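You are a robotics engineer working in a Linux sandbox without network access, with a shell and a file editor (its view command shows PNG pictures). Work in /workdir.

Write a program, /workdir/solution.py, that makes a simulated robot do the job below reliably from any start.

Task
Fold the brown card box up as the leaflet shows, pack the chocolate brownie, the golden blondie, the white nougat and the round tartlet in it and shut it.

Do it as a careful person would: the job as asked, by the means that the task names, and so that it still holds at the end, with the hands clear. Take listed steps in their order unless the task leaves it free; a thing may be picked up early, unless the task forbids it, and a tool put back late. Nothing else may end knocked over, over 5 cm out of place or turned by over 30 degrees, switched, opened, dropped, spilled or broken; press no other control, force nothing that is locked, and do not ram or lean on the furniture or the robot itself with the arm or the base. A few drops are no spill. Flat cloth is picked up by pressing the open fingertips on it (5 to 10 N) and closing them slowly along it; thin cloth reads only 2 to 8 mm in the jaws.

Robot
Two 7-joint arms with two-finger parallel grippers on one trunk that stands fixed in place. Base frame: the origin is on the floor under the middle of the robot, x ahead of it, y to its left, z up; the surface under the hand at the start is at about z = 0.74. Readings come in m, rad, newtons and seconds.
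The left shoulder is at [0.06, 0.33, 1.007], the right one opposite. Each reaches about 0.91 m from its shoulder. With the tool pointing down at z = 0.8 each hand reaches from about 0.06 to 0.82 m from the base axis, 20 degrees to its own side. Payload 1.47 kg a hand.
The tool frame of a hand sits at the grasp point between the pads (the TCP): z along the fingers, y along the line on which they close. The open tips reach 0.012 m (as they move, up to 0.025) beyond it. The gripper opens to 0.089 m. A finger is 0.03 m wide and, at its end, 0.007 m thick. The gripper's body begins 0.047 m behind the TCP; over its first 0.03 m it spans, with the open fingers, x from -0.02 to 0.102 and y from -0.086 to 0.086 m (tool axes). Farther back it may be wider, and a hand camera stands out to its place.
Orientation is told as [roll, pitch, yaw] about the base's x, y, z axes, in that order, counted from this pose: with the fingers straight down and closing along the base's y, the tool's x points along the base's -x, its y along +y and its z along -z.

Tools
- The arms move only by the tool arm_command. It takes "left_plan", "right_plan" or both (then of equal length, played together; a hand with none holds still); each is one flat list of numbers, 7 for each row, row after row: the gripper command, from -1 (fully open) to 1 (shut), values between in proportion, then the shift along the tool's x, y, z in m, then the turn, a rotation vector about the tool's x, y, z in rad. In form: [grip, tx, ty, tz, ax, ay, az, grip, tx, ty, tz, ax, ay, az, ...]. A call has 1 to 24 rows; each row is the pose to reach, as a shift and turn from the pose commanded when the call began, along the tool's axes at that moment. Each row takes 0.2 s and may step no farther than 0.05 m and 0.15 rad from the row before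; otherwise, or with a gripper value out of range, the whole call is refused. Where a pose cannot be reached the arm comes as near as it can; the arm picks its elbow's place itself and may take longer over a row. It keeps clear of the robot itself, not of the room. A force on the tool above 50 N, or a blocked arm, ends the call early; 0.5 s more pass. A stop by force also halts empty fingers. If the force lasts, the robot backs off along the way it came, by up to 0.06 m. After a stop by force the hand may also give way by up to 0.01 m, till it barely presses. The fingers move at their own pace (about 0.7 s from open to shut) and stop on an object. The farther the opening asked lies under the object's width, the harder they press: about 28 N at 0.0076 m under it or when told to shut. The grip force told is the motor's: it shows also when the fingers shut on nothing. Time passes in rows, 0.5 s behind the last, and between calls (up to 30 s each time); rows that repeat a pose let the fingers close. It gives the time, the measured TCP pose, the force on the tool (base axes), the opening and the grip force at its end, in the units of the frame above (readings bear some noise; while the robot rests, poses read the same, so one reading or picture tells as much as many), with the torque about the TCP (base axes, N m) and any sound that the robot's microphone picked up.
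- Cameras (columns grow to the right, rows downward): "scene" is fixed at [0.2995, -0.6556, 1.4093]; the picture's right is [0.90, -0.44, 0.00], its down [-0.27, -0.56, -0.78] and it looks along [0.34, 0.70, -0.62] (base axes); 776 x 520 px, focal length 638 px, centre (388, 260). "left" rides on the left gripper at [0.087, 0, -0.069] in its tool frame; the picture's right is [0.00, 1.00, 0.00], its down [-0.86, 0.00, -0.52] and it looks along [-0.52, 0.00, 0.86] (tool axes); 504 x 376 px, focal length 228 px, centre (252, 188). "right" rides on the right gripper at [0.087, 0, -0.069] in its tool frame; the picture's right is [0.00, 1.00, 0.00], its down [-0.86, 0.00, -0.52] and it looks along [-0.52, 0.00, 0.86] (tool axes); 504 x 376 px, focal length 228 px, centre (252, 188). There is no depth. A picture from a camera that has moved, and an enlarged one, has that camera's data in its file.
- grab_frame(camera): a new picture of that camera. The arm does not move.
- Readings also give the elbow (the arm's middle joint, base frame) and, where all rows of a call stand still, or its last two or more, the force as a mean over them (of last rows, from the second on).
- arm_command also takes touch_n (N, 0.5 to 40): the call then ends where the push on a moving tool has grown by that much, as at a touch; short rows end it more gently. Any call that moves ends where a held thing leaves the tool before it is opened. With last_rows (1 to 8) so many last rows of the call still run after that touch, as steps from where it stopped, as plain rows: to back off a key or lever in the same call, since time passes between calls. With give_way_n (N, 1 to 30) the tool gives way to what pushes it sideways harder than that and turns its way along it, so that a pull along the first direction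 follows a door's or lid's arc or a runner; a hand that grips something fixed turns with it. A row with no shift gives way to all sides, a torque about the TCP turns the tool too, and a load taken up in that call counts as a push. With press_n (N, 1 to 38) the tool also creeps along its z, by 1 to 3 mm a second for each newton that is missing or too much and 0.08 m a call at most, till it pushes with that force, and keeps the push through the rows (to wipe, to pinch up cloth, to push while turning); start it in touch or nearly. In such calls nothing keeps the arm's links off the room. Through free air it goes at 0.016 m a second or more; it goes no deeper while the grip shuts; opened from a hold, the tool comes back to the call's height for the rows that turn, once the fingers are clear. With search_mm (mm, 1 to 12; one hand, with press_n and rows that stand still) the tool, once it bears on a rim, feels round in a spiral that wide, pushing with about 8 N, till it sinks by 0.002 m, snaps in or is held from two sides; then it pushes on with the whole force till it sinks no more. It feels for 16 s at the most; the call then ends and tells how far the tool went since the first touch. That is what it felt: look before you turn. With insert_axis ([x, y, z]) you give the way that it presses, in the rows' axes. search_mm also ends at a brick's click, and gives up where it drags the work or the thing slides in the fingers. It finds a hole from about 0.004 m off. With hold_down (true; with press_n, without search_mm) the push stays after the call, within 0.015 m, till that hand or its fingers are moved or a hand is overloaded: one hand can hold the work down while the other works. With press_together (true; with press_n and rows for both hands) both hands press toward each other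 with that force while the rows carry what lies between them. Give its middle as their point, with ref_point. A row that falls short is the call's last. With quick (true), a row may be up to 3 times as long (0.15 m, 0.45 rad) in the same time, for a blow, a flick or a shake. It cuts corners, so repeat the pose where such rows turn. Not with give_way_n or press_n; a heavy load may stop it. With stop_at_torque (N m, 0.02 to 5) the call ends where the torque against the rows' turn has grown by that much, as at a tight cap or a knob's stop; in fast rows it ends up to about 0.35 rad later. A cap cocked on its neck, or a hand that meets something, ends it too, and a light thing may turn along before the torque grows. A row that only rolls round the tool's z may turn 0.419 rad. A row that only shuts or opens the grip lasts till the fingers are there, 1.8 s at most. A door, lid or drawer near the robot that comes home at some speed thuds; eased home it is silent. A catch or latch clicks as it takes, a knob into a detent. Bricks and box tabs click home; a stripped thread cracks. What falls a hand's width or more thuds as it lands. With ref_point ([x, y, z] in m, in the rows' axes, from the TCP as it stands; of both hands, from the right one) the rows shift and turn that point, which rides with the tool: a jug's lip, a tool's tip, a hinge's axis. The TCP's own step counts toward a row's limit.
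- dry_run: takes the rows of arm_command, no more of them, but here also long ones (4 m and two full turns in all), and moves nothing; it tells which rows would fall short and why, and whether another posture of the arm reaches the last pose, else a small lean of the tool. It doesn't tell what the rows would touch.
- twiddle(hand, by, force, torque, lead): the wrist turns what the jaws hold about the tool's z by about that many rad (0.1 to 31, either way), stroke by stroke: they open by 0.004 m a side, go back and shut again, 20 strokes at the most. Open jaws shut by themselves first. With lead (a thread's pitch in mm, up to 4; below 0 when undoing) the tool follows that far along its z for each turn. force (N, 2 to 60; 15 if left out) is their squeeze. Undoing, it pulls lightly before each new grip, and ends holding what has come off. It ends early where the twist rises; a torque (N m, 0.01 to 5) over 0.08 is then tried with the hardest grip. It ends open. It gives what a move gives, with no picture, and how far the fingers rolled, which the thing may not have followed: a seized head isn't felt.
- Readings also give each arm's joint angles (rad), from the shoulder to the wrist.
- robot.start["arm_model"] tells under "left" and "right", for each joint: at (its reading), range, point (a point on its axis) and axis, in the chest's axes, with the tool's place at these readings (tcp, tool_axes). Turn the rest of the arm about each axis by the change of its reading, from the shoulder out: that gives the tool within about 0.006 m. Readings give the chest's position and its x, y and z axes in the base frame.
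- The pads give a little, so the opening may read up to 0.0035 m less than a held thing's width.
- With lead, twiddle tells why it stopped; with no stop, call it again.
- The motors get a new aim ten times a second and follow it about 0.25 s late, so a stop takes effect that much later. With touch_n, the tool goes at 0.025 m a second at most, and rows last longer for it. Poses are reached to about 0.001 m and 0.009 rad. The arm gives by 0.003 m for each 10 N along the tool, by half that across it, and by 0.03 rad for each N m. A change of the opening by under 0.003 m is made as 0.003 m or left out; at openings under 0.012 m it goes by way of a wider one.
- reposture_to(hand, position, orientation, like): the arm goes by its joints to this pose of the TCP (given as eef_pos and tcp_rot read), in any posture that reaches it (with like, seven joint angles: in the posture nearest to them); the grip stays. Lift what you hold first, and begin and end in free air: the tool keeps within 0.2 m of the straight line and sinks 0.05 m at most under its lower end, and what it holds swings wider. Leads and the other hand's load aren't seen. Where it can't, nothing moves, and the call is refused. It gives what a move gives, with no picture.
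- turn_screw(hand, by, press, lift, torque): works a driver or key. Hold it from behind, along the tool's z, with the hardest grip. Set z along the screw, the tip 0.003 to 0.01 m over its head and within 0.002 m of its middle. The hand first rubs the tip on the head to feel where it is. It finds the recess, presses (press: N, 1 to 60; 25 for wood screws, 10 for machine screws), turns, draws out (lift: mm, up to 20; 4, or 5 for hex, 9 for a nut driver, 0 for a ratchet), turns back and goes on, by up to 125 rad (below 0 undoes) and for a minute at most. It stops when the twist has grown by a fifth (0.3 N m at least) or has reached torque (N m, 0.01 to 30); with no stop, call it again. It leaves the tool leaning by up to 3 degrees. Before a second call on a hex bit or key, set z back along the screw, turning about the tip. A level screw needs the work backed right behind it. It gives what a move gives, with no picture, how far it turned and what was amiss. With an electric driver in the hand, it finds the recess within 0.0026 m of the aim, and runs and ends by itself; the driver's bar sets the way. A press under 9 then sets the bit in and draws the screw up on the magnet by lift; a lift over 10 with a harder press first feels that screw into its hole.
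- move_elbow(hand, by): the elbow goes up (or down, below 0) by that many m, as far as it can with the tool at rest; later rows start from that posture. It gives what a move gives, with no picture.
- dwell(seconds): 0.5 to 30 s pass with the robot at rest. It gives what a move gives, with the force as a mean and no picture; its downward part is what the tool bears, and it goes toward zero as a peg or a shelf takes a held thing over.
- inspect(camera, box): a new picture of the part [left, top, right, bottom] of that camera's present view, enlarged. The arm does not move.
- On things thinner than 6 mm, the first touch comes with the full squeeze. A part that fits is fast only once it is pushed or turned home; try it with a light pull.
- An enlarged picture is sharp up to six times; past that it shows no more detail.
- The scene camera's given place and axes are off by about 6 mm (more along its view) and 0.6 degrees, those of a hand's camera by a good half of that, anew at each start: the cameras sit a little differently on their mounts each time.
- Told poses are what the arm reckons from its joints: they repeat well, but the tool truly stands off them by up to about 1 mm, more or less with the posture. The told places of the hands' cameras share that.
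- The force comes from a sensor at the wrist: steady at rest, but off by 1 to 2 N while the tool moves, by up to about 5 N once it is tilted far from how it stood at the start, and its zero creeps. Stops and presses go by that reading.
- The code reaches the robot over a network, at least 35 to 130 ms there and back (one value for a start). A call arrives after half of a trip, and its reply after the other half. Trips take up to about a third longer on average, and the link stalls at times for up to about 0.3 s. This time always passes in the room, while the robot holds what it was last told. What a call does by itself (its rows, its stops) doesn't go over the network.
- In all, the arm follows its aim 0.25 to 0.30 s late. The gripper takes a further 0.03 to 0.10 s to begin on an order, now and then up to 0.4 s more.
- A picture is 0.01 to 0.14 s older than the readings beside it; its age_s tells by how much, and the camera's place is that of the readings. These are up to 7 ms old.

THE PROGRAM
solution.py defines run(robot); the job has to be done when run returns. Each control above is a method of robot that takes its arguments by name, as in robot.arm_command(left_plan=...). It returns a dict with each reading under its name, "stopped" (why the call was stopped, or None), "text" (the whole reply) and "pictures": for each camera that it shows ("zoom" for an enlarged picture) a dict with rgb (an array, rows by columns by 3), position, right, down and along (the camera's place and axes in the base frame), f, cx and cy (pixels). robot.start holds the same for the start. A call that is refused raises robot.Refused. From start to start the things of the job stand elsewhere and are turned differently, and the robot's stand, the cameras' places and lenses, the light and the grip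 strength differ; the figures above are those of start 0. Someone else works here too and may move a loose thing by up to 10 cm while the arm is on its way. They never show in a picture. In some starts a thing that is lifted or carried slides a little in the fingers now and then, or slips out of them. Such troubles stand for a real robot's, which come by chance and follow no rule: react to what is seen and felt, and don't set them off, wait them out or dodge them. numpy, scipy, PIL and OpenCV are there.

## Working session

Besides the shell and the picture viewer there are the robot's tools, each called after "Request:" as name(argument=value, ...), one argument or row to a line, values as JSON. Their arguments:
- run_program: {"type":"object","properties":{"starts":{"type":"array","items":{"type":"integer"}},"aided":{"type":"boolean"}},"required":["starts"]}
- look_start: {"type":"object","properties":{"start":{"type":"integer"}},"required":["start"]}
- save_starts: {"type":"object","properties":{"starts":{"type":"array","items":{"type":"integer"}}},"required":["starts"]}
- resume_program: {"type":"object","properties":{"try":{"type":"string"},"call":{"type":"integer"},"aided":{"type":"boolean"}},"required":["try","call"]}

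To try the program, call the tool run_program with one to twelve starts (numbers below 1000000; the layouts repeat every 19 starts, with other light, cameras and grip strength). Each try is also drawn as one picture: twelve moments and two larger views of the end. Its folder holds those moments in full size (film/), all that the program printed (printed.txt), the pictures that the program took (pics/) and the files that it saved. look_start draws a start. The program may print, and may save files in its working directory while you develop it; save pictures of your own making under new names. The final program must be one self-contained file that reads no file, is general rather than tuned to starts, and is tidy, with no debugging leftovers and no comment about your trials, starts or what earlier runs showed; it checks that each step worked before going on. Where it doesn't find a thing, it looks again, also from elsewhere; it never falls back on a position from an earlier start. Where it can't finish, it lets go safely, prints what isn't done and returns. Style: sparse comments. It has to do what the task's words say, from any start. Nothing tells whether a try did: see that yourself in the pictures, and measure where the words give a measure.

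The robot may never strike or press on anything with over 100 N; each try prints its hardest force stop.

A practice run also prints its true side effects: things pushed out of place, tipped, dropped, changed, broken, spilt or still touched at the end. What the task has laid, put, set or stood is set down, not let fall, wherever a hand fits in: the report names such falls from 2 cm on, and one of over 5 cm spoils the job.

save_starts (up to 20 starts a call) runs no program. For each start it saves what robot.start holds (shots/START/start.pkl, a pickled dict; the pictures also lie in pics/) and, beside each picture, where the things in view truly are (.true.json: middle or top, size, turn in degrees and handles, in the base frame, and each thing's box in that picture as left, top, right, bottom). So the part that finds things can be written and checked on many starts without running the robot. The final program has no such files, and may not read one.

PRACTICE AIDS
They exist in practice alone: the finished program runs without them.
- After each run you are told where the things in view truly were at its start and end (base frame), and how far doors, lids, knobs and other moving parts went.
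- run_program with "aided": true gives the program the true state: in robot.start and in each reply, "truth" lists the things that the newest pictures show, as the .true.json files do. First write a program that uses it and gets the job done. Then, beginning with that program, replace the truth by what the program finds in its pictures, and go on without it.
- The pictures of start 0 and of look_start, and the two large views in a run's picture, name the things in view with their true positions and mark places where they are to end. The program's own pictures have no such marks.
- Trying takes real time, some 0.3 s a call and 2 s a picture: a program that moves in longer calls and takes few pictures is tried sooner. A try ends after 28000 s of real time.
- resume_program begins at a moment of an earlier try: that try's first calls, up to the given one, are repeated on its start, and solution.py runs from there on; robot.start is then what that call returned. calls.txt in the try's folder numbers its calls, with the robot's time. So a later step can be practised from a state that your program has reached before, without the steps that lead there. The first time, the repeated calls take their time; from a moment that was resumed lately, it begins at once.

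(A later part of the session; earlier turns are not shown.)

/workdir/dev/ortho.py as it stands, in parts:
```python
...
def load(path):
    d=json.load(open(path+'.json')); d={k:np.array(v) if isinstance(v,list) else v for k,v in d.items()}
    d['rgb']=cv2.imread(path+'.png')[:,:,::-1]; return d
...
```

```bash
cd /workdir/dev; cat s4.py s5.py v1.py
```

```text
def astride(B, side, back, lid, w, rise=0.0):
    """A hand over the lid's side edge: its inner fingertip on the lid, the outer one beside the wing."""
    o, along, inward = lid_axes(back, lid)
    touch = o + along * LID - Z * 0.015 if back + lid < 90 else o + along * (LID - 0.02)
    R = lean_to(side * X, 38) @ upright(90 - 10 * side)
    return B.pose(touch - inward * CARD / 2 + vec(side * 0.047, 0.015, rise), R, w, -side * X)


def before_front(B, y, z):
    R = lean_to(-Y, 40) @ upright(90)
    return B.pose(vec(0.02, y, z) - R[:, 0] * 0.015, R, 0.078)


def raise_lid(g, B):
    g.travel(left=before_front(B, -0.11, 0.12), right=astride(B, 1, 30, 0, 0.08, 0.13))
    g.go({'left': [before_front(B, -0.095, 0.04), before_front(B, -0.079, 0.04)], 'right': [astride(B, 1, 30, 0, 0.08)]}, step=0.02)
    g.move('right', *[astride(B, 1, 30 + 60 * t, 8 * t, 0.08) for t in np.linspace(0, 1, 10)]); say(g, 'up', B)
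    g.move('right', *[astride(B, 1, 90, a, 0.08) for a in range(12, 45, 4)]); say(g, 'leaning', B)
    crease_in(g)
    g.move('right', *[astride(B, 1, 90, a, 0.08) for a in (40, 36)]); say(g, 'eased', B)


def wings_in(g, B):
    p, R, w = astride(B, -1, 90, 36, 0.08)
    g.move('left', before_front(B, -0.11, 0.06), B.pose((-0.15, -0.14, 0.1), lean_to(-X - Y, 25) @ upright(90), 0.08),
           (p + B.R @ (-0.03, 0.02, 0.04), R, w))
    g.move('left', (p, R, w), step=0.015); say(g, 'astride', B)
    def both(*steps):
        ways = {}
        for side, h in HAND_OF.items():
            poses = [astride(B, side, 90, lid, w) for lid, w, _ in steps]
            ways[h] = [(p + g.give(h, B.R @ X * -side * s[2]), R, w) for (p, R, w), s in zip(poses, steps)]
        return g.go(ways)
    both(*[(36, w, f) for w, f in ((0.072, 0), (0.064, 1), (0.058, 2), (0.053, 4), (0.048, 6), (0.048, 6), (0.048, 6))],
         *[(a, 0.048, 6) for a in np.linspace(37, 70, 16)]); say(g, 'squeezed', B)
    crease_in(g)
    both((70, 0.052, 3), (70, 0.058, 0), (70, 0.064, 0)); say(g, 'released', B)
    g.go({h: [(g.cmd[h][0] + B.R @ (side * 0.03, 0, 0.1), None, None)] for side, h in HAND_OF.items()}, step=0.02); say(g, 'off', B)


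def behind_back(B, gap, z):
    R = lean_to(X, 5) @ upright(90)
    return B.pose((0, HALF_Y + CARD / 2 + 0.015 + gap, z), R, 0.07)


def over_tuck(B, lid, ahead=0.0, rise=0.0):
    """The left hand over the lid's front edge: one fingertip on the lid, the other before the tuck."""
    o, along, inward = lid_axes(90, lid)
    R = lean_to(-Y, 40) @ upright(0)
    edge = o + along * LID
    return B.pose(edge + vec(0, 0.0185 - ahead, rise + CARD / 2 + 0.0185 * along[2] / along[1]), R, 0.026, Y)


def tuck_in(g, B):
    g.travel(right=behind_back(B, 0.02, 0.15), left=over_tuck(B, 70, 0.06, 0.08))
    g.go({'right': [behind_back(B, 0.02, 0.015), behind_back(B, 0.001, 0.015)], 'left': [over_tuck(B, 70, 0.06, 0.004)]}, step=0.02); say(g, 'stop', B)
    g.move('left', over_tuck(B, 70, 0.02, 0.004), over_tuck(B, 70, -0.002), STAY, step=0.008); say(g, 'tuck', B)
    for a in (73, 76, 78):
        g.move('left', over_tuck(B, a, -0.002), step=0.004); say(g, a, B)
    snap(g, B, (0, 0, 0.05), 150)
    g.move('left', over_tuck(B, 78, 0.012, 0.002), over_tuck(B, 78, 0.015, 0.05), step=0.008); say(g, 'off', B)
    R = lean_to(-Y, 20) @ upright(90)
    on_top = lambda z: B.pose(vec(0, -0.06, z) - R[:, 0] * 0.015, R, 0.05)
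    g.travel(left=on_top(0.11))
    for z in (0.07, 0.06, 0.052, 0.048, 0.045, 0.042, 0.039):
        g.move('left', on_top(z), step=0.006); say(g, z, B)
        if g.force('left')[2] > 9: break
    crease_in(g)
    g.go({'left': [on_top(0.06), on_top(0.2)], 'right': [behind_back(B, 0.02, 0.015), behind_back(B, 0.02, 0.2)]}, step=0.02); mark(g, 'shut')
    g.travel(left=(vec(0.4, 0.25, 1.0), upright(0), 0))
    g.travel(right=(vec(0.42, -0.1, 1.05), upright(0), 0))
    g.last = g.robot.dwell(seconds=20)
    snap(g, B, (0, 0, 0.03), 130); say(g, 'end', B, 'scene')


BAKES = {'chocolate brownie': 0.048, 'golden blondie': 0.048, 'white nougat': 0.048, 'round tartlet': 0.052}
PLACES = [(0.034, 0.031), (-0.034, 0.031), (0.034, -0.026), (-0.034, -0.026)]


def find_bake(g, name):
    if name not in SEEN:
        g.travel(left=(vec(0.5, 0.17, 0.95), upright(0), 0.068))
        truth(g.robot.grab_frame(camera='left'))
    t = SEEN[name]
    return vec(*t['centre'][:2], 0.75), t['yaw']


def pack_one(g, B, name, place):
    h, size = 'left', BAKES[name]
    foot, yaw = find_bake(g, name)
    away = heading(foot[:2] - SHOULDER[h])
    F = Frame(foot, (yaw - away + 135) % 90 - 45 + away - 90)
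    R = lean_to(-Y, 15) @ upright(90)
    g.travel(left=F.pose((0, 0, 0.07), R, 0.068))
    g.move(h, F.pose((0, 0, 0.009), R, 0.068), step=0.02)
    for d in (-0.0005, 0.001, 0.002, 0.003, 0.004, 0.005):
        w = size - d
        g.move(h, F.pose((0, 0, 0.009), R, size + 0.006), STAY, F.pose((0, 0, 0.009), R, w), STAY, STAY, STAY)
        f = g.last['left_grip_force']; a = g.width(h); g.last = g.robot.dwell(seconds=1)
        print(name[:6], round(w, 4), a, f, g.width(h), g.last['left_grip_force'])
        if f > 3: break
    g.move(h, F.pose((0, 0, 0.02), R, w), F.pose((0, 0, 0.075), R, w), step=0.012)
    print('   lifted', g.width(h), g.last['left_grip_force'], g.force(h))
    S = lean_to(-np.sign(place[0]) * X, 6) @ R
    g.travel(left=B.pose((*place, 0.085), S, w))
    g.move(h, B.pose((*place, 0.03), S, w), step=0.015)
    g.move(h, B.pose((*place, 0.0155), S, w), step=0.005); say(g, 'down', B)
    g.move(h, B.pose((*place, 0.0155), S, size + 0.005), STAY, STAY)
    g.move(h, B.pose(vec(*place, 0.0155) - S[:, 2] * 0.075, S, size + 0.005), step=0.015)
    t = truth(g.last)[name]; say(g, 'left', B); print('   placed', B.local(t['centre']), t['yaw'] - B.yaw, t['tilt'])


def pack(g, B):
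    for name, place in zip(BAKES, PLACES):
        pack_one(g, B, name, place)


# The blank, in the frame of its base: x to the right, y toward the lid.
TABLE = 0.74
HALF_X, HALF_Y, EAR_Y, WALL, RIM, CARD = 0.0865, 0.0765, 0.0732, 0.045, 0.0068, 0.003
LID, LID_X, FLAP = 0.1433, 0.0822, 0.037

# name: parent, middle of the crease, way out from it, length, half width
PANELS = {'front': (None, (0, -HALF_Y), -Y, WALL, 0.083),
          'rim': ('front', (0, -HALF_Y - WALL), -Y, RIM, 0.083),
          'inner': ('rim', (0, -HALF_Y - WALL - RIM), -Y, 0.0455, 0.08),
          'back': (None, (0, HALF_Y), Y, WALL, 0.083),
          'lid': ('back', (0, HALF_Y + WALL), Y, LID, LID_X),
          'tuck': ('lid', (0, HALF_Y + WALL + LID), Y, FLAP, 0.076)}
for s in (-1, 1):
    PANELS['side', s] = None, (s * HALF_X, 0), s * X, WALL, 0.074
    PANELS['wing', s] = 'lid', (s * LID_X, 0.2), s * X, FLAP, 0.055
    for e, length in ((-1, 0.058), (1, 0.052)):
        PANELS['ear', s, e] = ('side', s), (s * (HALF_X + WALL / 2), e * EAR_Y), e * Y, length, 0.02


def unfold(folds):
    """Each panel's crease middle, way out, way along the crease and inward normal, for the folds in degrees."""
    moved, out = {None: (np.eye(3), np.zeros(3))}, {}
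    for name, (parent, middle, way, _, _) in PANELS.items():
        (R, t), hinge, axis = moved[parent], vec(*middle, CARD / 2), np.cross(way, Z)
        S = R @ rot(axis, folds.get(name, 0))
        moved[name] = S, R @ hinge + t - S @ hinge
        out[name] = R @ hinge + t, S @ way, S @ axis, S @ Z
    return out


def strokes(middle, along, half):
    n = max(1, round(half / 0.009))
    return [np.r_[middle + along * half * u, along] for u in (2 * np.arange(n) + 1) / n - 1]


def dark_lines(folds):
    """Short strokes (place, direction) along what shows dark: flat creases, the slots, upturned cut edges."""
    out = []
    for name, (hinge, way, along, normal) in unfold(folds).items():
        length, half = PANELS[name][3:]
        if name in ('rim', 'inner'):
            hinge, half = hinge + way * (RIM / 2 if name == 'rim' else 1), half * (name == 'rim')
        if not folds.get(name) and normal[2] > 0.99 and half:
            out += strokes(hinge + normal * CARD / 2, along, half - 0.003)
        elif name[0] == 'side':
            out += strokes(hinge + way * length, along, half - 0.003)
    return np.array(out)


class View:
    def __init__(self, picture, mount=np.zeros(6)):
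        self.rgb, self.f = picture['rgb'], picture['f']
        self.middle = vec(picture['cx'], picture['cy']) - 0.5
        self.told = np.array(picture['position']), np.column_stack([picture[k] for k in ('right', 'down', 'along')])
        self.remount(mount)
        self.grey = np.log(self.rgb.astype('f4').sum(2) + 30)

    def remount(self, mount):
        p, R = self.told
        self.p, self.R = p + R @ mount[:3], R @ Rot.from_rotvec(mount[3:]).as_matrix()

    def pixel(self, P):
        q = (P - self.p) @ self.R
        return q[..., :2] / np.maximum(q[..., 2:], 1e-3) * self.f + self.middle

    def ray(self, uv):
        return np.concatenate([(uv - self.middle) / self.f, np.ones_like(uv[..., :1])], -1) @ self.R.T

    def sample(self, image, P):
        uv = np.clip(self.pixel(P), -9, 9999).astype('f4')
        return cv2.remap(image, uv.reshape(len(uv), -1, 2), None, cv2.INTER_LINEAR, borderValue=(np.nan,) * 3).reshape(uv.shape[:-1] + image.shape[2:])


def grid(middle, half, step, z):
    x, y = (middle[i] + step * np.arange(-round(half / step), round(half / step) + 1) for i in (0, 1))
    return np.stack(np.meshgrid(x, y, [z], indexing='ij'), -1)[:, :, 0]


def search(view, lines, middle, half, yaws, step=0.003):
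    """The place and turn, within `half` of `middle`, at which the most lines fall on dark ridges."""
    n, pad = 2 * round(half / step) + 1, round(0.29 / step)
    layers = {}
    for z in np.unique(lines[:, 2].round(3)):
        flat = view.sample(cv2.GaussianBlur(view.grey, (0, 0), 0.7), grid(middle, (n // 2 + pad) * step, step, TABLE + z))
        flat = cv2.GaussianBlur(flat, (5, 5), 0.8)
        layers[z] = [np.nan_to_num(cv2.Sobel(flat, -1, i, j)) for i, j in ((0, 2), (1, 1), (2, 0))]
    best = -np.inf, None
    for yaw in yaws:
        total, ridges = np.zeros((n, n), 'f4'), {}
        for line in lines:
            z, (a, b, _) = line[2].round(3), rot(Z, yaw) @ line[3:]
            key = z, round(abs(line[3]), 1)
            if key not in ridges:
                xx, xy, yy = layers[z]
                ridges[key] = np.clip((b * b - a * a) * (xx - yy) - 4 * a * b * xy, -0.06, 0.06).astype('f4')
            i, j = np.round((rot(Z, yaw) @ line[:3])[:2] / step).astype(int) + pad
            total += ridges[key][i:i + n, j:j + n]
        i, j = np.unravel_index(total.argmax(), total.shape)
        if total[i, j] > best[0]:
            best = total[i, j], Frame((middle[0] + (i - n // 2) * step, middle[1] + (j - n // 2) * step, TABLE), yaw)
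    return best[1], best[0] / len(lines) / 0.06


def ridges(view, B, lines, gate):
    """For each line, the pixel of the darkest ridge near it and how dark that is."""
    P, T = B.o + lines[:, :3] @ B.R.T, lines[:, 3:] @ B.R.T
    N = np.cross(T, P - view.p)
    N /= np.linalg.norm(N, axis=1)[:, None]
    step, k = 0.0004, round(gate / 0.0004)
    u, v = step * np.arange(-k - 15, k + 16), np.linspace(-0.008, 0.008, 9)
    profile = view.sample(view.grey, P[:, None, None] + u[:, None, None] * N[:, None, None] + v[:, None] * T[:, None, None]).mean(2)
    x = np.arange(-15, 16) / 4.5
    hat = (x * x - 1) * np.exp(-x * x / 2)
    hat = (hat - hat.mean()) / hat[hat > 0].sum()
    dark = np.nan_to_num(np.lib.stride_tricks.sliding_window_view(profile, 31, 1) @ hat)
    i = dark.argmax(1)
    depth = dark.max(1) * (i > 0) * (i < 2 * k)
    return view.pixel(P + N * ((i - k) * step)[:, None]), depth


def misses(view, B, lines, uv):
    N = np.cross(lines[:, 3:] @ B.R.T, view.ray(uv))
    return np.sum((B.o + lines[:, :3] @ B.R.T - view.p) * N, 1) / np.linalg.norm(N, axis=1)


def refine(view, B, lines):
    for gate in (0.007, 0.004, 0.003):
        uv, depth = ridges(view, B, lines, gate)
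        ok = depth > 0.012
        if ok.sum() < 8:
            return B, 0
        moved = lambda x: Frame(B.o + (x[0], x[1], 0), B.yaw + 300 * x[2])
        B = moved(least_squares(lambda x: misses(view, moved(x), lines[ok], uv[ok]), np.zeros(3), loss='cauchy', f_scale=gate / 4).x)
    return B, np.mean(ok & (np.abs(misses(view, B, lines, uv)) < 0.0015))
```

```bash
cd /workdir/dev; cat fake.py; cat t1.py t2.py t3.py top.py; cat r8.py r9.py r7.py r6.py; cat mk.sh p.sh last.sh mont.py
```

```text
"""kinematic stand-in: python3 dev/fake.py start [x y yaw] -> runs solution.run, reports reach + hand clearance"""
import warnings; warnings.simplefilter("ignore")
import os, sys, pickle, json, importlib.util, inspect, numpy as np
from scipy.spatial.transform import Rotation as Rot
from scipy.spatial import cKDTree
DOWN = np.diag([-1.0, 1.0, -1.0])
def tip(w): return float(np.interp(w, [0, 0.02, 0.04, 0.05, 0.06, 0.075, 0.0888], [0.0245, 0.0252, 0.0245, 0.0232, 0.0215, 0.0178, 0.0130]))
def boxpts(x0, x1, y0, y1, z0, z1, d=0.006):
    g = [np.linspace(a, b, max(2, int(abs(b - a) / d) + 1)) for a, b in ((x0, x1), (y0, y1), (z0, z1))]
    P = np.stack(np.meshgrid(*g, indexing='ij'), -1); m = np.ones(P.shape[:3], bool); m[1:-1, 1:-1, 1:-1] = False
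    return P[m]
def cyl(r, z0, z1):
    a = np.linspace(0, 2 * np.pi, 36, endpoint=False)
    return np.array([(r * np.cos(t), r * np.sin(t), z) for t in a for z in np.arange(z0, z1, 0.008)])
FIX = np.vstack([boxpts(-.022, .022, -.051, .051, -.1, -.047), boxpts(-.056, -.032, -.025, .025, -.12, -.08), boxpts(.075, .108, -.022, .022, -.1, -.06),
                 boxpts(.03, .08, -.012, .012, -.15, -.09), cyl(.046, -.29, -.085)])
def hand(w):
    t = tip(w); out = [FIX]
    for s in (-1, 1):
        out.append(boxpts(-.016, .016, s * w / 2, s * (w / 2 + .006), t - .039, t, .004))
        for u in np.linspace(0, 1, 10): out.append(boxpts(-.016 + .006 * u, .016 - .006 * u, s * (w / 2 + .005 + .033 * u), s * (w / 2 + .006 + .033 * u), t - .046 * u - .001, t - .046 * u))
        out.append(boxpts(-.016, .016, s * w / 2, s * (w / 2 + .041), t - .07, t - .046))
    return np.vstack(out)
class Arm:
    def __init__(s, m, chest):
        s.at = np.array(m['at']); s.rng = np.array(m['range']); s.pt = np.array(m['point']) + chest; s.ax = np.array(m['axis']); s.ax /= np.linalg.norm(s.ax, axis=1)[:, None]
        s.tcp = np.array(m['tcp']) + chest; s.R = Rot.from_matrix(np.array(m['tool_axes']).T).as_matrix(); s.q = s.at.copy()
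    def fk(s, q):
        R, t = np.eye(3), np.zeros(3); P, A = [], []
        for i in range(7):
            P.append(R @ s.pt[i] + t); A.append(R @ s.ax[i])
            Ri = Rot.from_rotvec(s.ax[i] * (q[i] - s.at[i])).as_matrix()
            t = t + R @ (s.pt[i] - Ri @ s.pt[i]); R = R @ Ri
        return R @ s.tcp + t, R @ s.R, np.array(P), np.array(A)
    def ik(s, p, R, n=40):
        q = s.q.copy(); mid = s.rng.mean(1); half = (s.rng[:, 1] - s.rng[:, 0]) / 2
        for it in range(n):
            p1, R1, P, A = s.fk(q)
            e = np.r_[p - p1, 0.3 * Rot.from_matrix(R @ R1.T).as_rotvec()]
            if it > 3 and np.linalg.norm(e) < 2e-4: break
            J = np.vstack([np.cross(A, p1 - P).T, 0.3 * A.T])
            Ji = J.T @ np.linalg.inv(J @ J.T + 1e-4 * np.eye(6))
            u = (q - mid) / half
            dq = Ji @ e + (np.eye(7) - Ji @ J) @ (-0.6 * u ** 5) * (it < 20)
            q = np.clip(q + dq * min(1, 0.3 / np.abs(dq).max()), s.rng[:, 0], s.rng[:, 1])
        s.q = q
        return np.linalg.norm(e)
    def links(s):
        P = s.fk(s.q)[2]
        return np.vstack([np.linspace(P[3], P[4], 14), np.linspace(P[4], P[6], 5)])
class Fake:
    class Refused(Exception): pass
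    def __init__(s, start, box=None):
        s.start = pickle.load(open(f'/workdir/shots/{start}/start.pkl', 'rb'))
        s.truth = json.load(open(f'/workdir/shots/{start}/pics/000_scene.true.json'))['things']
        if box:
            for t in s.truth:
                if t['name'] == 'brown card box': t['centre'] = [box[0], box[1], 0.741]; t['yaw'] = box[2]
        s.start['truth'] = s.truth; s.r = dict(s.start); s.rows = 0; s.calls = 0
        s.arm = {h: Arm(s.start['arm_model'][h], np.array(s.start['chest position'])) for h in ('left', 'right')}
        s.cmd = {h: [np.array(s.r[h + '_eef_pos']), Rot.from_euler('xyz', s.r[h + '_tcp_rot']).as_matrix() @ DOWN, 0.0888] for h in s.arm}
    def arm_command(s, left_plan=None, right_plan=None, **kw):
        plans = {h: np.reshape(p, (-1, 7)) for h, p in (('left', left_plan), ('right', right_plan)) if p}
        base = {h: list(s.cmd[h]) for h in plans}; worst = {}; gap = 9; arm = 9; low = 9; lim = {}
        n = len(next(iter(plans.values()))); s.rows += n + 2.5; s.calls += 1
        for k in range(n):
            for h, P in plans.items():
                p, R, _ = base[h]; s.cmd[h] = [p + R @ P[k, 1:4], R @ Rot.from_rotvec(P[k, 4:]).as_matrix(), (1 - P[k, 0]) / 2 * 0.0888]
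                a = s.arm[h]; worst[h] = max(worst.get(h, 0), a.ik(*s.cmd[h][:2]))
                for j in np.nonzero(np.minimum(a.q - a.rng[:, 0], a.rng[:, 1] - a.q) < 0.1)[0]: lim[h[0] + str(j + 1)] = 1
            if k % 2 == 0 or k == n - 1:
                C = {h: hand(c[2]) @ c[1].T + c[0] for h, c in s.cmd.items()}
                if np.linalg.norm(s.cmd['left'][0] - s.cmd['right'][0]) < 0.45:
                    gap = min(gap, cKDTree(C['left']).query(C['right'], distance_upper_bound=0.03)[0].min())
                    L = {h: a.links() for h, a in s.arm.items()}
                    arm = min(arm, cKDTree(L['left']).query(L['right'])[0].min() - 0.1, cKDTree(L['left']).query(C['right'][::5])[0].min() - 0.05, cKDTree(L['right']).query(C['left'][::5])[0].min() - 0.05)
                low = min(low, min(C[h][:len(FIX), 2].min() for h in plans) - 0.74)
        msg = [f'REACH {h} {e*1000:.0f}mm' for h, e in worst.items() if e > 0.001] + [f'GAP {gap*1000:.0f}'] * bool(gap < 0.015) + [f'ARM {arm*1000:.0f}'] * bool(arm < 0.01) + [f'LOW {low*1000:.0f}'] * bool(low < 0.02) + [f'LIM {list(lim)}'] * bool(lim)
        if os.environ.get('Q'): print(s.calls, *[np.round(s.arm[h].q, 1) for h in plans])
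        if msg:
            st = [f'{f.function}:{f.lineno}' for f in inspect.stack() if f.filename.endswith('solution.py') and f.function not in ('go', 'move', 'shift', 'go_checked', 'travel')]
            print('   !!', '<'.join(st[:3]), *msg)
        s.r = dict(s.r, stopped=None, clock=s.rows * 0.2)
        for h, (p, R, w) in s.cmd.items():
            s.r[h + '_eef_pos'] = p; s.r[h + '_tcp_rot'] = Rot.from_matrix(R @ DOWN).as_euler('xyz'); s.r[h + '_grip_width'] = w; s.r[h + '_joint angles'] = s.arm[h].q
        return s.r
    def reposture_to(s, hand, position, orientation, like):
        a = s.arm[hand]; a.q = np.array(like, float); s.cmd[hand][:2] = np.array(position), Rot.from_euler('xyz', orientation).as_matrix() @ DOWN
        a.ik(*s.cmd[hand][:2], n=200); s.rows += 20
        return s.arm_command(**{hand + '_plan': [1 - 2 * s.cmd[hand][2] / 0.0888, 0, 0, 0, 0, 0, 0]})
    def grab_frame(s, camera): return s.r
    def inspect(s, camera, box): return s.r
    def dwell(s, seconds): return s.r
if __name__ == '__main__':
    spec = importlib.util.spec_from_file_location('solution', '/workdir/solution.py'); m = importlib.util.module_from_spec(spec); spec.loader.exec_module(m)
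    m.say = lambda *a, **k: None; m.Rig.bear = lambda self, h, force, *a, **k: force
    r = Fake(int(sys.argv[1]), [float(x) for x in sys.argv[2:5]] or None); m.run(r); print('time', round(r.rows * 0.2), 'calls', r.calls)
import pickle, json, time, sys
exec(open('dev/core.py').read() + open('dev/v1.py').read())
np.set_printoptions(precision=1, suppress=True)
L = dark_lines({}); print(len(L))
acc = 0; cnt = 0; res = []
for s in range(19):
    r = pickle.load(open(f'shots/{s}/start.pkl', 'rb'))
    b = [t for t in json.load(open(f'shots/{s}/pics/000_scene.true.json'))['things'] + json.load(open(f'shots/{s}/pics/000_right.true.json'))['things'] if t['name'] == 'brown card box'][0]
    b = json.load(open('dev/poses.json'))[s]; b = dict(centre=[b[0], b[1], 0], yaw=b[2])
    v = View(r['pictures']['right']); t = time.time()
    B, sc = search(v, L, (0.55, -0.15), 0.3, np.arange(-180, 180, 2.0)); t = time.time() - t
    C, q = refine(v, B, L)
    # free camera
    for gate in (0.006, 0.004, 0.003):
        uv, d = ridges(v, C, L, gate); ok = d > 0.012
        def f(m):
            v.remount(m); return np.r_[misses(v, C, L[ok], uv[ok]), m[:3] * 0.02, m[3:] * 0.01]
        m = least_squares(f, np.zeros(6), loss='cauchy', f_scale=0.001).x; e = f(m)[:-6]
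    full = np.full(len(L), np.nan); full[ok] = e; res.append(full)
    print(s, 'score %.2f' % sc, 'err', (C.o - b['centre'])[:2] * 1000, '%.1f' % wrap(C.yaw - b['yaw']), 'q %.2f' % q, 't %.1f' % t, 'n', ok.sum(), 'med %.2f' % (np.median(np.abs(e)) * 1000), 'depth %.3f' % np.median(d[ok]), m[:3] * 1000, np.degrees(m[3:]))
    G = grid((0, 0.06), 0.26, 0.0005, CARD); I = v.sample(v.rgb.astype('f4'), C.o + G @ C.R.T)
    good = np.isfinite(I[..., 0]) & (I.sum(2) > 250); I = I / np.nanmedian(I[400:640, 300:500], (0, 1))
    acc = acc + np.where(good[..., None], I, 0); cnt = cnt + good
M = acc / np.maximum(cnt, 1)[..., None]
im = np.clip((M - 0.7) / 0.45 * 255, 0, 255).astype('u1')[220:820, :, ::-1].copy()
for l in L:
    cv2.circle(im, (int(round((l[1] - 0.06) / 0.0005 + 520)), int(round(l[0] / 0.0005 + 300))), 1, (0, 0, 255), -1)
cv2.imwrite('view/o.png', cv2.resize(im, None, fx=1.6, fy=1.6))
print(np.nanmedian(res, 0) * 1000)
import json, glob, numpy as np, collections
from scipy.optimize import least_squares
S = []
for s in range(19):
    T = {}
    for f in glob.glob(f'shots/{s}/pics/*.true.json'):
        for t in json.load(open(f))['things']:
            n = t['name'].replace('brown card box', '').strip()
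            if 'brown card' not in t['name'] or n == 'inside': continue
            T[n, 'c'] = t['centre'][:2]
            if 'pivot' in t: T[n, 'p'] = t['pivot'][:2]
            if n == '': T['yaw'] = t['yaw']
    S.append(T)
keys = sorted({k for T in S for k in T if k != 'yaw' and k != ('', 'c')})
def f(x):
    out = []
    for i, T in enumerate(S):
        a = np.radians(T['yaw'] + x[3 * i + 2]); R = np.array([[np.cos(a), -np.sin(a)], [np.sin(a), np.cos(a)]]); o = np.array(T['', 'c']) + x[3 * i:3 * i + 2]
        out += [*x[3 * i:3 * i + 2], x[3 * i + 2] * 0.001]
        for j, k in enumerate(keys):
            if k in T: out += list(o + R @ x[57 + 2 * j:59 + 2 * j] - T[k])
    return out
r = least_squares(f, np.zeros(57 + 2 * len(keys))); print(np.std(r.fun))
for j, k in enumerate(keys): print(k, np.round(r.x[57 + 2 * j:59 + 2 * j] * 1000, 1), sum(k in T for T in S))
json.dump([[T['', 'c'][0] + r.x[3 * i], T['', 'c'][1] + r.x[3 * i + 1], T['yaw'] + r.x[3 * i + 2]] for i, T in enumerate(S)], open('dev/poses.json', 'w'))
import pickle, json, time, sys
exec(open('dev/core.py').read() + open('dev/v1.py').read())
np.set_printoptions(precision=2, suppress=True, linewidth=200)
N = ['chocolate brownie', 'golden blondie', 'white nougat', 'round tartlet']
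rows = [[] for n in N]; F = [[] for n in N]
for s in range(19):
    r = pickle.load(open(f'shots/{s}/start.pkl', 'rb')); v = View(r['pictures']['left'])
    T = {t['name']: t for t in json.load(open(f'shots/{s}/pics/000_left.true.json'))['things']}
    for k, n in enumerate(N):
        if n not in T: rows[k].append(np.zeros((101, 101, 3), 'u1')); continue
        G = grid(T[n]['centre'], 0.05, 0.001, 0.77); I = v.sample(v.rgb.astype('f4'), G); rows[k].append(np.nan_to_num(I).astype('u1'))
        rr = np.hypot(*(G[..., :2] - T[n]['centre'][:2]).T).T
        Lg = np.log(I + 8); F[k].append(np.nanmean(Lg[rr < 0.021], 0) - np.nanmedian(Lg[(rr > 0.04) & (rr < 0.046)], 0))
im = np.vstack([np.hstack(r) for r in rows]); cv2.imwrite('view/o.png', im[..., ::-1])
for k, n in enumerate(N):
    f = np.array(F[k]); g = np.c_[f.mean(1), f[:, 0] - f[:, 1], f[:, 1] - f[:, 2]]; print(n); print(g.T)
import pickle, cv2, numpy as np, sys
def ortho(c, x0, x1, y0, y1, d, z=0.74):
    xs, ys = np.arange(x1, x0, -d), np.arange(y1, y0, -d)
    P = np.stack([*np.meshgrid(xs, ys, indexing='ij'), np.full((len(xs), len(ys)), z)], -1) - np.array(c['position'])
    Zc = P @ np.array(c['along'])
    u = c['cx'] + c['f'] * (P @ np.array(c['right'])) / Zc - 0.5; v = c['cy'] + c['f'] * (P @ np.array(c['down'])) / Zc - 0.5
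    u[Zc < 0.02] = -9
    return cv2.remap(np.ascontiguousarray(c['rgb']), u.astype('f4'), v.astype('f4'), cv2.INTER_LINEAR)
if __name__ == '__main__':
    ims = []
    for s in range(19):
        r = pickle.load(open(f'shots/{s}/start.pkl', 'rb'))
        im = ortho(r['pictures']['right'], 0.1, 1.15, -0.8, 0.5, 0.0033)[..., ::-1].copy()
        for x in np.arange(0.2, 1.15, 0.2): cv2.line(im, (0, int((1.15 - x) / 0.0033)), (8, int((1.15 - x) / 0.0033)), (0, 0, 255), 2)
        for y in np.arange(-0.6, 0.5, 0.2): cv2.line(im, (int((0.5 - y) / 0.0033), 0), (int((0.5 - y) / 0.0033), 8 if abs(y) > .01 else 300), (0, 0, 255), 1)
        cv2.putText(im, str(s), (12, 25), 0, 0.7, (0, 255, 255), 2); ims.append(im)
    ims.append(ims[0] * 0)
    cv2.imwrite('view/o.png', np.vstack([np.hstack(ims[i:i + 5]) for i in range(0, 20, 5)]))


def run(robot):
    g = Rig(robot)
    g.last = {**g.last, 'truth': robot.grab_frame(camera='scene')['truth']}
    B = Frame((0.498, -0.188, 0.74), -95)
    g.cmd['left'][2] = 0.06
    g.move('right', behind_lid(B, 90, 69), behind_lid(B, 90, 73), step=0.006); say(g, 73, B)
    g.move('left', before_front(B, -0.095, 0.036, 40), before_front(B, -0.095, 0.060, 15), before_front(B, -0.066, 0.060, 15), step=0.008); say(g, 'tuck', B)
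    for i in range(9):
        g.shift('left', B.R @ Y * 0.003, step=0.003); say(g, i, B)
        if SEEN['lid flap']['now'] > 101: break
    for i in range(3):
        g.go({'right': [(g.cmd['right'][0] - Z * 0.005, None, None)], 'left': [(g.cmd['left'][0] - Z * 0.001 - B.R @ Y * 0.001, None, None)]}); say(g, 'down', B)
    snap(g, B, (0, 0, 0.05), 150)
    g.shift('left', -B.R @ Y * 0.05, step=0.008)
    locate(g, B)
    for a in (84, 87, 89, 91, 93):
        g.move('right', behind_lid(B, 90, a), step=0.005); say(g, a, B)
    crease_in(g)
    g.shift('right', Z * 0.1, step=0.01); mark(g, 'shut')
    g.travel(left=(vec(0.4, 0.25, 1.0), upright(0), 0), right=(vec(0.42, -0.1, 1.05), upright(0), 0))
    g.last = g.robot.dwell(seconds=10)
    snap(g, B, (0, 0, 0.03), 130); say(g, 'end', B, 'scene')


def run(robot):
    g = Rig(robot)
    g.last = {**g.last, 'truth': robot.grab_frame(camera='scene')['truth']}
    B = true_box(g)
    if g.last['clock'] < 1:
        for h, y in (('left', 0.25), ('right', -0.3)):
            g.reposture(h, (0.45, y, 0.98), upright(0))
        raise_lid(g, B)
        wings_in(g, B)
    tuck_in(g, B)


def run(robot):
    g = Rig(robot)
    g.last = {**g.last, 'truth': robot.grab_frame(camera='scene')['truth']}
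    S = (0.42, -0.25, -85, 38)
    if g.last['clock'] < 1:
        for h, y in (('left', 0.25), ('right', -0.3)):
            g.reposture(h, (0.45, y, 0.98), upright(0))
        g.travel(left=on_front(station(*S)))
    g.cmd['left'][2] = 0
    g.travel(right=(vec(0.45, -0.25, 1.15), upright(-60), 0.03))
    S = carry(g, S, (0.42, -0.18, -95, 42))
    set_tuck(g, S)
    B = station(*S[:3])
    g.travel(right=(vec(0.6, -0.25, 1.05), upright(0), 0))
    g.move('left', on_front(B, 0.03), STAY, STAY, on_front(B, 0.03, 0.1))
    mark(g, 'free')
    locate(g, B) if g.last['clock'] > 200 else None
    shut(g, B)


def run(robot):
    g = Rig(robot)
    g.last = {**g.last, 'truth': robot.grab_frame(camera='scene')['truth']}
    B = true_box(g)
    if g.last['clock'] < 1:
        for h, y in (('left', 0.25), ('right', -0.3)):
            g.reposture(h, (0.45, y, 0.98), upright(0))
    g.travel(right=(vec(0.42, -0.42, 1.05), upright(0), 0.04))
    import os
    P = dict(y1=-0.15, yaw1=-115, T1=45, y2=-0.15, yaw2=-100, T2=30, y3=-0.25, yaw3=-85, T3=38, y4=-0.18, yaw4=-95, T4=40)
    P.update(eval(os.environ.get('P', '{}')))
    B = lid_flaps(g, B, float(os.environ.get('GX', 0.42)), P)
    mark(g, 'flaps')
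    g.move('left', on_front(B, 0.03), STAY, STAY, on_front(B, 0.03, 0.09))
    locate(g, B) if g.last['clock'] > 200 else None
    shut(g, B)
#!/bin/bash
cd /workdir; cat "$@" > solution.py; python3 -m py_compile solution.py
#!/bin/bash
# print head of the last run's printed.txt (the part that the tool reply cuts)
f=$(/workdir/dev/last.sh)/printed.txt; n=$(wc -c < $f); head -c $((n>1800 ? n-1800 : 0)) $f | cut -c1-${1:-200}
#!/bin/bash
ls -d /workdir/runs/* | sort -V | tail -${1:-1} | head -1
import sys,glob,cv2,numpy as np
fs=sys.argv[3:]; n=int(sys.argv[1]); W=int(sys.argv[2])
ims=[]
for f in fs:
    im=cv2.imread(f); im=cv2.resize(im,(W,W*2//3),interpolation=cv2.INTER_AREA)
    cv2.putText(im,f.split('/')[-1][:-4],(4,14),0,0.5,(0,0,255),1); ims.append(im)
while len(ims)%n: ims.append(np.zeros_like(ims[0]))
cv2.imwrite('/workdir/view/o.png',np.vstack([np.hstack(ims[i:i+n]) for i in range(0,len(ims),n)]))
```

View /workdir/start0/pics/000_scene.png

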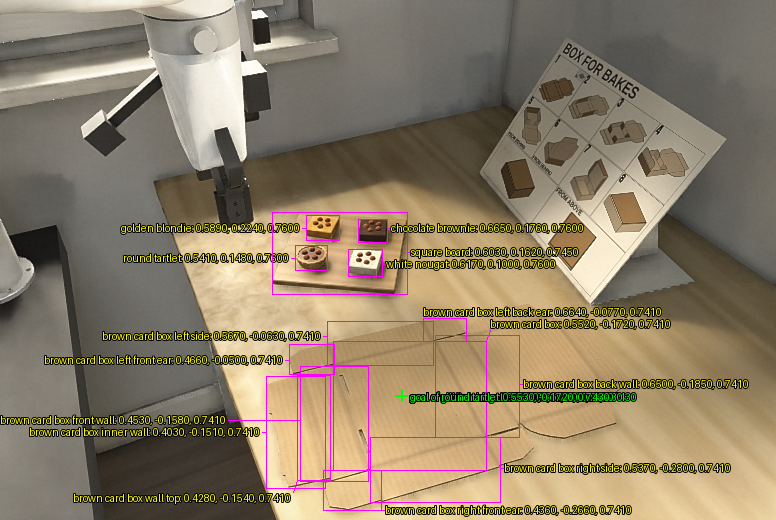

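```bash
cd /workdir; python3 dev/top.py; python3 - <<'E'
import json,glob
for s in range(19):
    T={}
    for f in glob.glob(f'shots/{s}/pics/*.true.json'):
        for t in json.load(open(f))['things']:
            T[t['name']]=t
    print(s,[ (k,[round(x,3) for x in v['centre']],v.get('yaw'),v.get('size')) for k,v in T.items() if 'brown card' not in k and k not in('chocolate brownie', 'golden blondie', 'white nougat', 'round tartlet')])
E
cat shots/0/pics/000_scene.true.json | head -c 1500
```

```text
0 [('square board', [0.603, 0.162, 0.745], 147.0, [0.2, 0.2, 0.01])]
1 [('square board', [0.49, 0.176, 0.745], -27.0, [0.2, 0.2, 0.01])]
2 [('square board', [0.591, 0.231, 0.745], 3.0, [0.2, 0.2, 0.01])]
3 [('square board', [0.458, 0.298, 0.745], -71.0, [0.2, 0.2, 0.01])]
4 [('square board', [0.465, 0.304, 0.745], -40.0, [0.2, 0.2, 0.01])]
5 [('square board', [0.626, 0.256, 0.745], 30.0, [0.2, 0.2, 0.01])]
6 [('square board', [0.675, 0.228, 0.745], 138.0, [0.2, 0.2, 0.01])]
7 [('square board', [0.534, 0.142, 0.745], 126.0, [0.2, 0.2, 0.01])]
8 [('square board', [0.546, 0.185, 0.745], 53.0, [0.2, 0.2, 0.01])]
9 [('square board', [0.445, 0.255, 0.745], -133.0, [0.2, 0.2, 0.01])]
10 [('square board', [0.623, 0.187, 0.745], 169.0, [0.2, 0.2, 0.01])]
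11 [('square board', [0.439, 0.16, 0.745], -62.0, [0.2, 0.2, 0.01])]
12 []
13 [('square board', [0.481, 0.147, 0.745], -112.0, [0.2, 0.2, 0.01])]
14 [('square board', [0.54, 0.136, 0.745], 71.0, [0.2, 0.2, 0.01])]
15 [('square board', [0.557, 0.139, 0.745], 63.0, [0.2, 0.2, 0.01])]
16 [('square board', [0.485, 0.105, 0.745], 82.0, [0.2, 0.2, 0.01])]
17 [('square board', [0.677, 0.152, 0.745], 124.0, [0.2, 0.2, 0.01])]
18 [('square board', [0.454, 0.207, 0.745], -12.0, [0.2, 0.2, 0.01])]
{"time_s": 0.0, "things": [{"name": "brown card box", "centre": [0.552, -0.172, 0.741], "size": [0.173, 0.153, 0.003], "yaw": -98.0, "tilt": 0, "foot_top_z": [0.74, 0.743], "box": [333, 341, 486, 470]}, {"name": "chocolate brownie", "centre": [0.665, 0.176, 0.76], "size": [0.048, 0.048, 0.02], "yaw": 151.0, "tilt": 0, "foot_top_z": [0.75, 0.77], "box": [358, 219, 387, 242]}, {"name": "brown card box inside", "top": [0.553, -0.172, 0.743], "size": [0.146, 0.116], "yaw": -98.0}, {"name": "golden blondie", "centre": [0.589, 0.224, 0.76], "size": [0.048, 0.048, 0.02], "yaw": 141.0, "tilt": 0, "foot_top_z": [0.75, 0.77], "box": [306, 215, 339, 240]}, {"name": "white nougat", "centre": [0.617, 0.1, 0.76], "size": [0.048, 0.048, 0.02], "yaw": 144.0, "tilt": 0, "foot_top_z": [0.75, 0.77], "box": [348, 249, 382, 276]}, {"name": "round tartlet", "centre": [0.541, 0.148, 0.76], "size": [0.052, 0.052, 0.02], "yaw": 147.0, "tilt": 0, "foot_top_z": [0.75, 0.77], "box": [295, 245, 327, 270]}, {"name": "square board", "centre": [0.603, 0.162, 0.745], "size": [0.2, 0.2, 0.01], "yaw": 147.0, "tilt": 0, "foot_top_z": [0.74, 0.75], "box": [272, 212, 407, 294]}, {"name": "brown card box inner wall", "centre": [0.403, -0.151, 0.741], "handles": [[0.389, -0.149, 0.741]], "moves": "turns", "axis": [0.14, 0.99, 0.0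], "pivot": [0.425, -0.154, 0.741], "now": 0.0, "shut_open": [90.0, 0.0], "box": [266, 376, 325, 488]}, {"name": "brown card box wall top", "centre": [0.428, -0.154, 0.741], "moves": "turns
```

View /workdir/view/o.png

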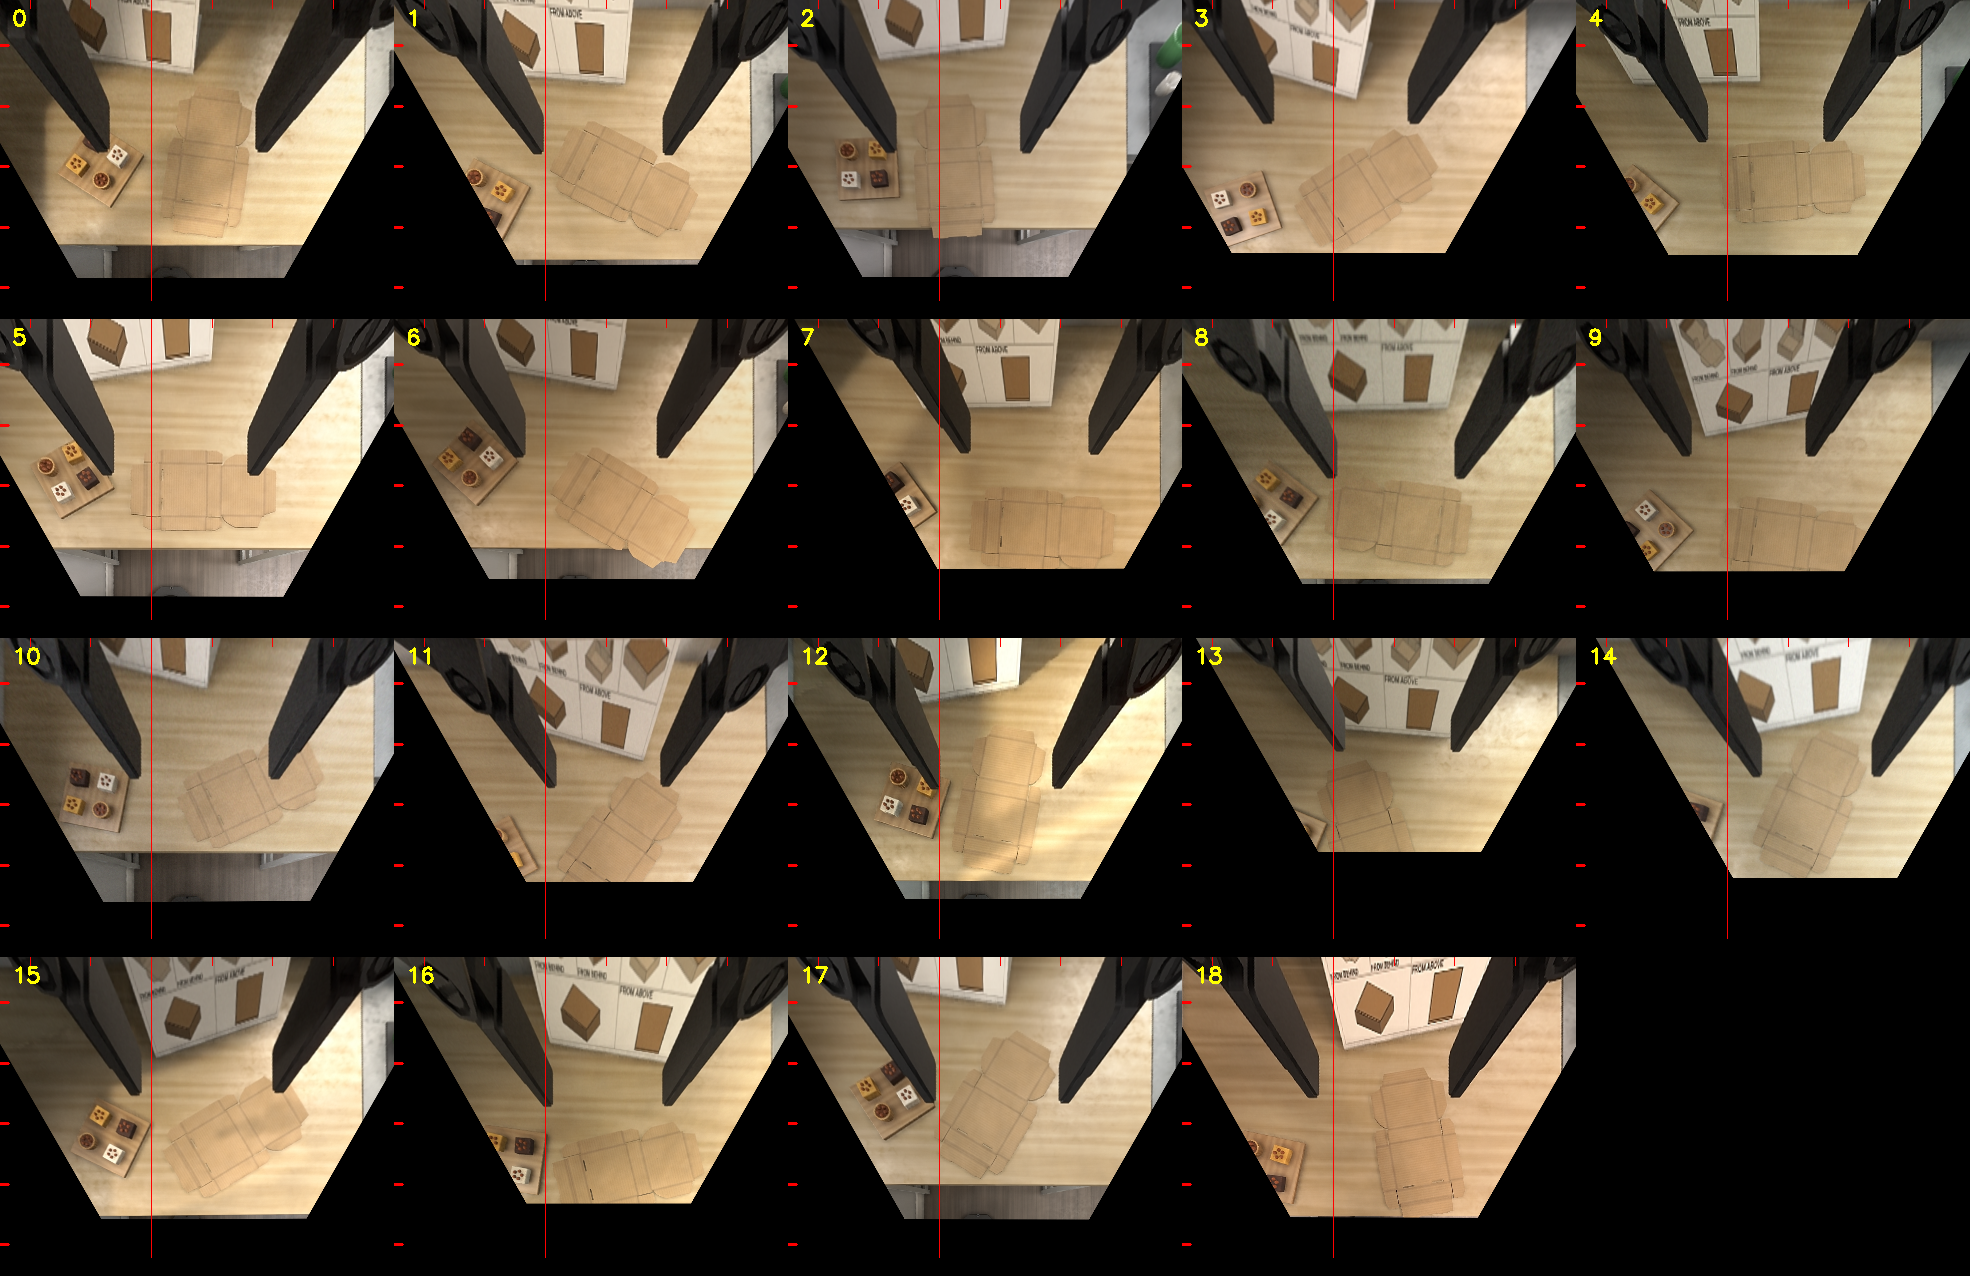

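```bash
cd /workdir; ls runs/046_start0 runs/046_start0/pics | head -40; tail -5 runs/046_start0/calls.txt | cut -c1-300; cat runs/046_start0/printed.txt | cut -c1-200; echo; cat runs/044_start0/printed.txt | cut -c1-160 | head -40
```

```text
runs/046_start0:
calls.txt
film
film.png
pics
printed.txt
solution.py

runs/046_start0/pics:
318_scene.json
318_scene.png
325_scene.json
325_scene.png
326_zoom.json
326_zoom.png
339_zoom.json
339_zoom.png
340_scene.json
340_scene.png
285 586.0 s arm_command
286 588.7 s arm_command
287 609.3 s dwell
288 609.4 s inspect
289 609.5 s grab_frame
stop: bw=91 fw=90 iw=103 lbe=96 llw=87 lid=69 lf=79 rbe=94 rlw=87 rs=89 wt=76 box[0.464, -0.186, 0.741] -96.0 0 
   MOVED in go 3 ['left'] [0.467, -0.187, 0.741] -96.0
tuck: lid=72 lf=105 box[0.467, -0.187, 0.741] -96.0 0 |l F[ 1 -3  2] e[ 0 -1  0] w26 |r F[ 1  3 -1] e[1 2 1] w70 
73:  box[0.466, -0.187, 0.741] -96.0 0 |l F[ 1 -2  2] e[0 0 0] w26 |r F[1 2 0] e[1 2 1] w70 
76: lid=75 lf=102 |l F[ 0 -2  3] e[ 0 -1  0] w26 |r F[1 2 0] e[0 1 1] w70 
78: lid=77 |l F[ 1 -3  2] e[0 0 0] w26 |r F[1 2 1] e[0 1 1] w70 
   MOVED in go 7 ['left'] [0.462, -0.186, 0.741] -96.0
off: lf=97 rfe=90 box[0.462, -0.186, 0.741] -96.0 0 
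0.07: lid=81 |l F[ 1 -1  2] e[ 1 -1  1] w51 
0.06: lid=86 lf=93 box[0.463, -0.186, 0.741] -96.0 0 |l F[ 0 -1  2] e[ 1 -1  0] w50 
0.052: lid=88 lf=92 box[0.464, -0.186, 0.741] -96.0 0 |l F[-1 -3  4] e[ 1 -1  1] w51 
0.048:  box[0.465, -0.188, 0.741] -96.0 0 |l F[ 0 -1 10] e[2 0 4] w51 
MARK shut t=582.9 bw=90 fw=90 iw=103 lbe=95 llw=87 lid=89 lf=91 rbe=94 rfe=90 rlw=87 wt=76 box[0.465, -0.187, 0.741] -96.0 0
end: ls=89 

front: fw=90 iw=102 lbe=96 lfe=90 ls=89 rbe=94 rfe=90 rs=89 wt=79 box[0.549, -0.171, 0.742] -98.0 0 
tipped: bw=-2 box[0.499, -0.173, 0.796] -115.0 45 
pinched: rlw=9 |r F[ 0 -2  0] e[ 0 -1  1] w3 
back up: bw=86 lid=4 box[0.52, -0.183, 0.742] -115.0 0 |l F[-2  3  3] e[-1  1  1] w10 |r F[ 1 -4  0] e[ 0 -1  1] w3 
eased: bw=47 lid=-2 box[0.487, -0.161, 0.78] -100.0 30 |r F[ 0 -2  0] e[0 0 1] w3 
35: bw=45 rlw=34 box[0.486, -0.162, 0.78] -100.0 30 |r F[ 0 -2 -1] e[ 0 -1  1] w3 
65: lid=1 rlw=64 |l F[0 1 2] e[0 1 0] w10 |r F[ 1 -2 -1] e[-1 -1  0] w3 
95: rlw=94 
left wing: lid=-1 rlw=54 box[0.487, -0.162, 0.78] -100.0 30 |l F[ 0 -1  2] e[0 0 0] w10 
pinched: llw=10 box[0.481, -0.245, 0.788] -85.0 38 
35: llw=34 |l F[ 0 -1  2] e[-1  1  1] w10 
65: llw=65 |l F[ 0 -2  2] e[-1  0  1] w10 
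95: llw=95 
left wing: llw=54 
pinched: lf=4 box[0.48, -0.185, 0.79] -95.0 40 |l F[0 0 2] e[-1  1  1] w10 
tuck: lid=3 lf=73 box[0.496, -0.187, 0.754] -95.0 9 |l F[1 1 4] e[-1  1  2] w10 |r F[ 1 -2  1] e[0 0 1] w3 
tuck: bw=39 lf=134 wt=77 box[0.498, -0.186, 0.741] -94.0 0 |l F[-1  1  6] e[0 1 2] w10 |r F[ 3 -2  2] e[1 1 2] w3 
tuck left: bw=40 iw=103 lid=0 lf=79 box[0.497, -0.188, 0.742] -95.0 0 |l F[0 0 3] e[0 0 1] w10 
MARK flaps t=355.4 bw=40 fw=90 iw=103 lbe=96 lfe=90 ls=89 lf=79 rbe=94 rfe=90 rlw=54 rs=89 wt=77
chocolate brownie 0.0485 0.0484 0.1
chocolate brownie 0.0475 0.0479 1.5
chocolate brownie 0.0468 0.0473 0.6
   lifted 0.0476 1.0 [ 0.  -0.3  0.5] [0.665, 0.176, 0.826]
down: llw=54 wt=76 box[0.497, -0.188, 0.741] -95.0 0 |l F[1 0 3] e[0 1 2] w48 
left:  
   placed [0.0325 0.0299 0.013 ] 269.0 0
Traceback (most recent call last):
  File "solution.py", line 642, in run
    pack(g, B)
    ~~~~^^^^^^
  File "solution.py", line 624, in pack
    pack_one(g, B, name, place)
    ~~~~~~~~^^^^^^^^^^^^^^^^^^^
  File "solution.py", line 602, in pack_one
    foot, yaw = find_bake(g, name)
                ~~~~~~~~~^^^^^^^^^
```

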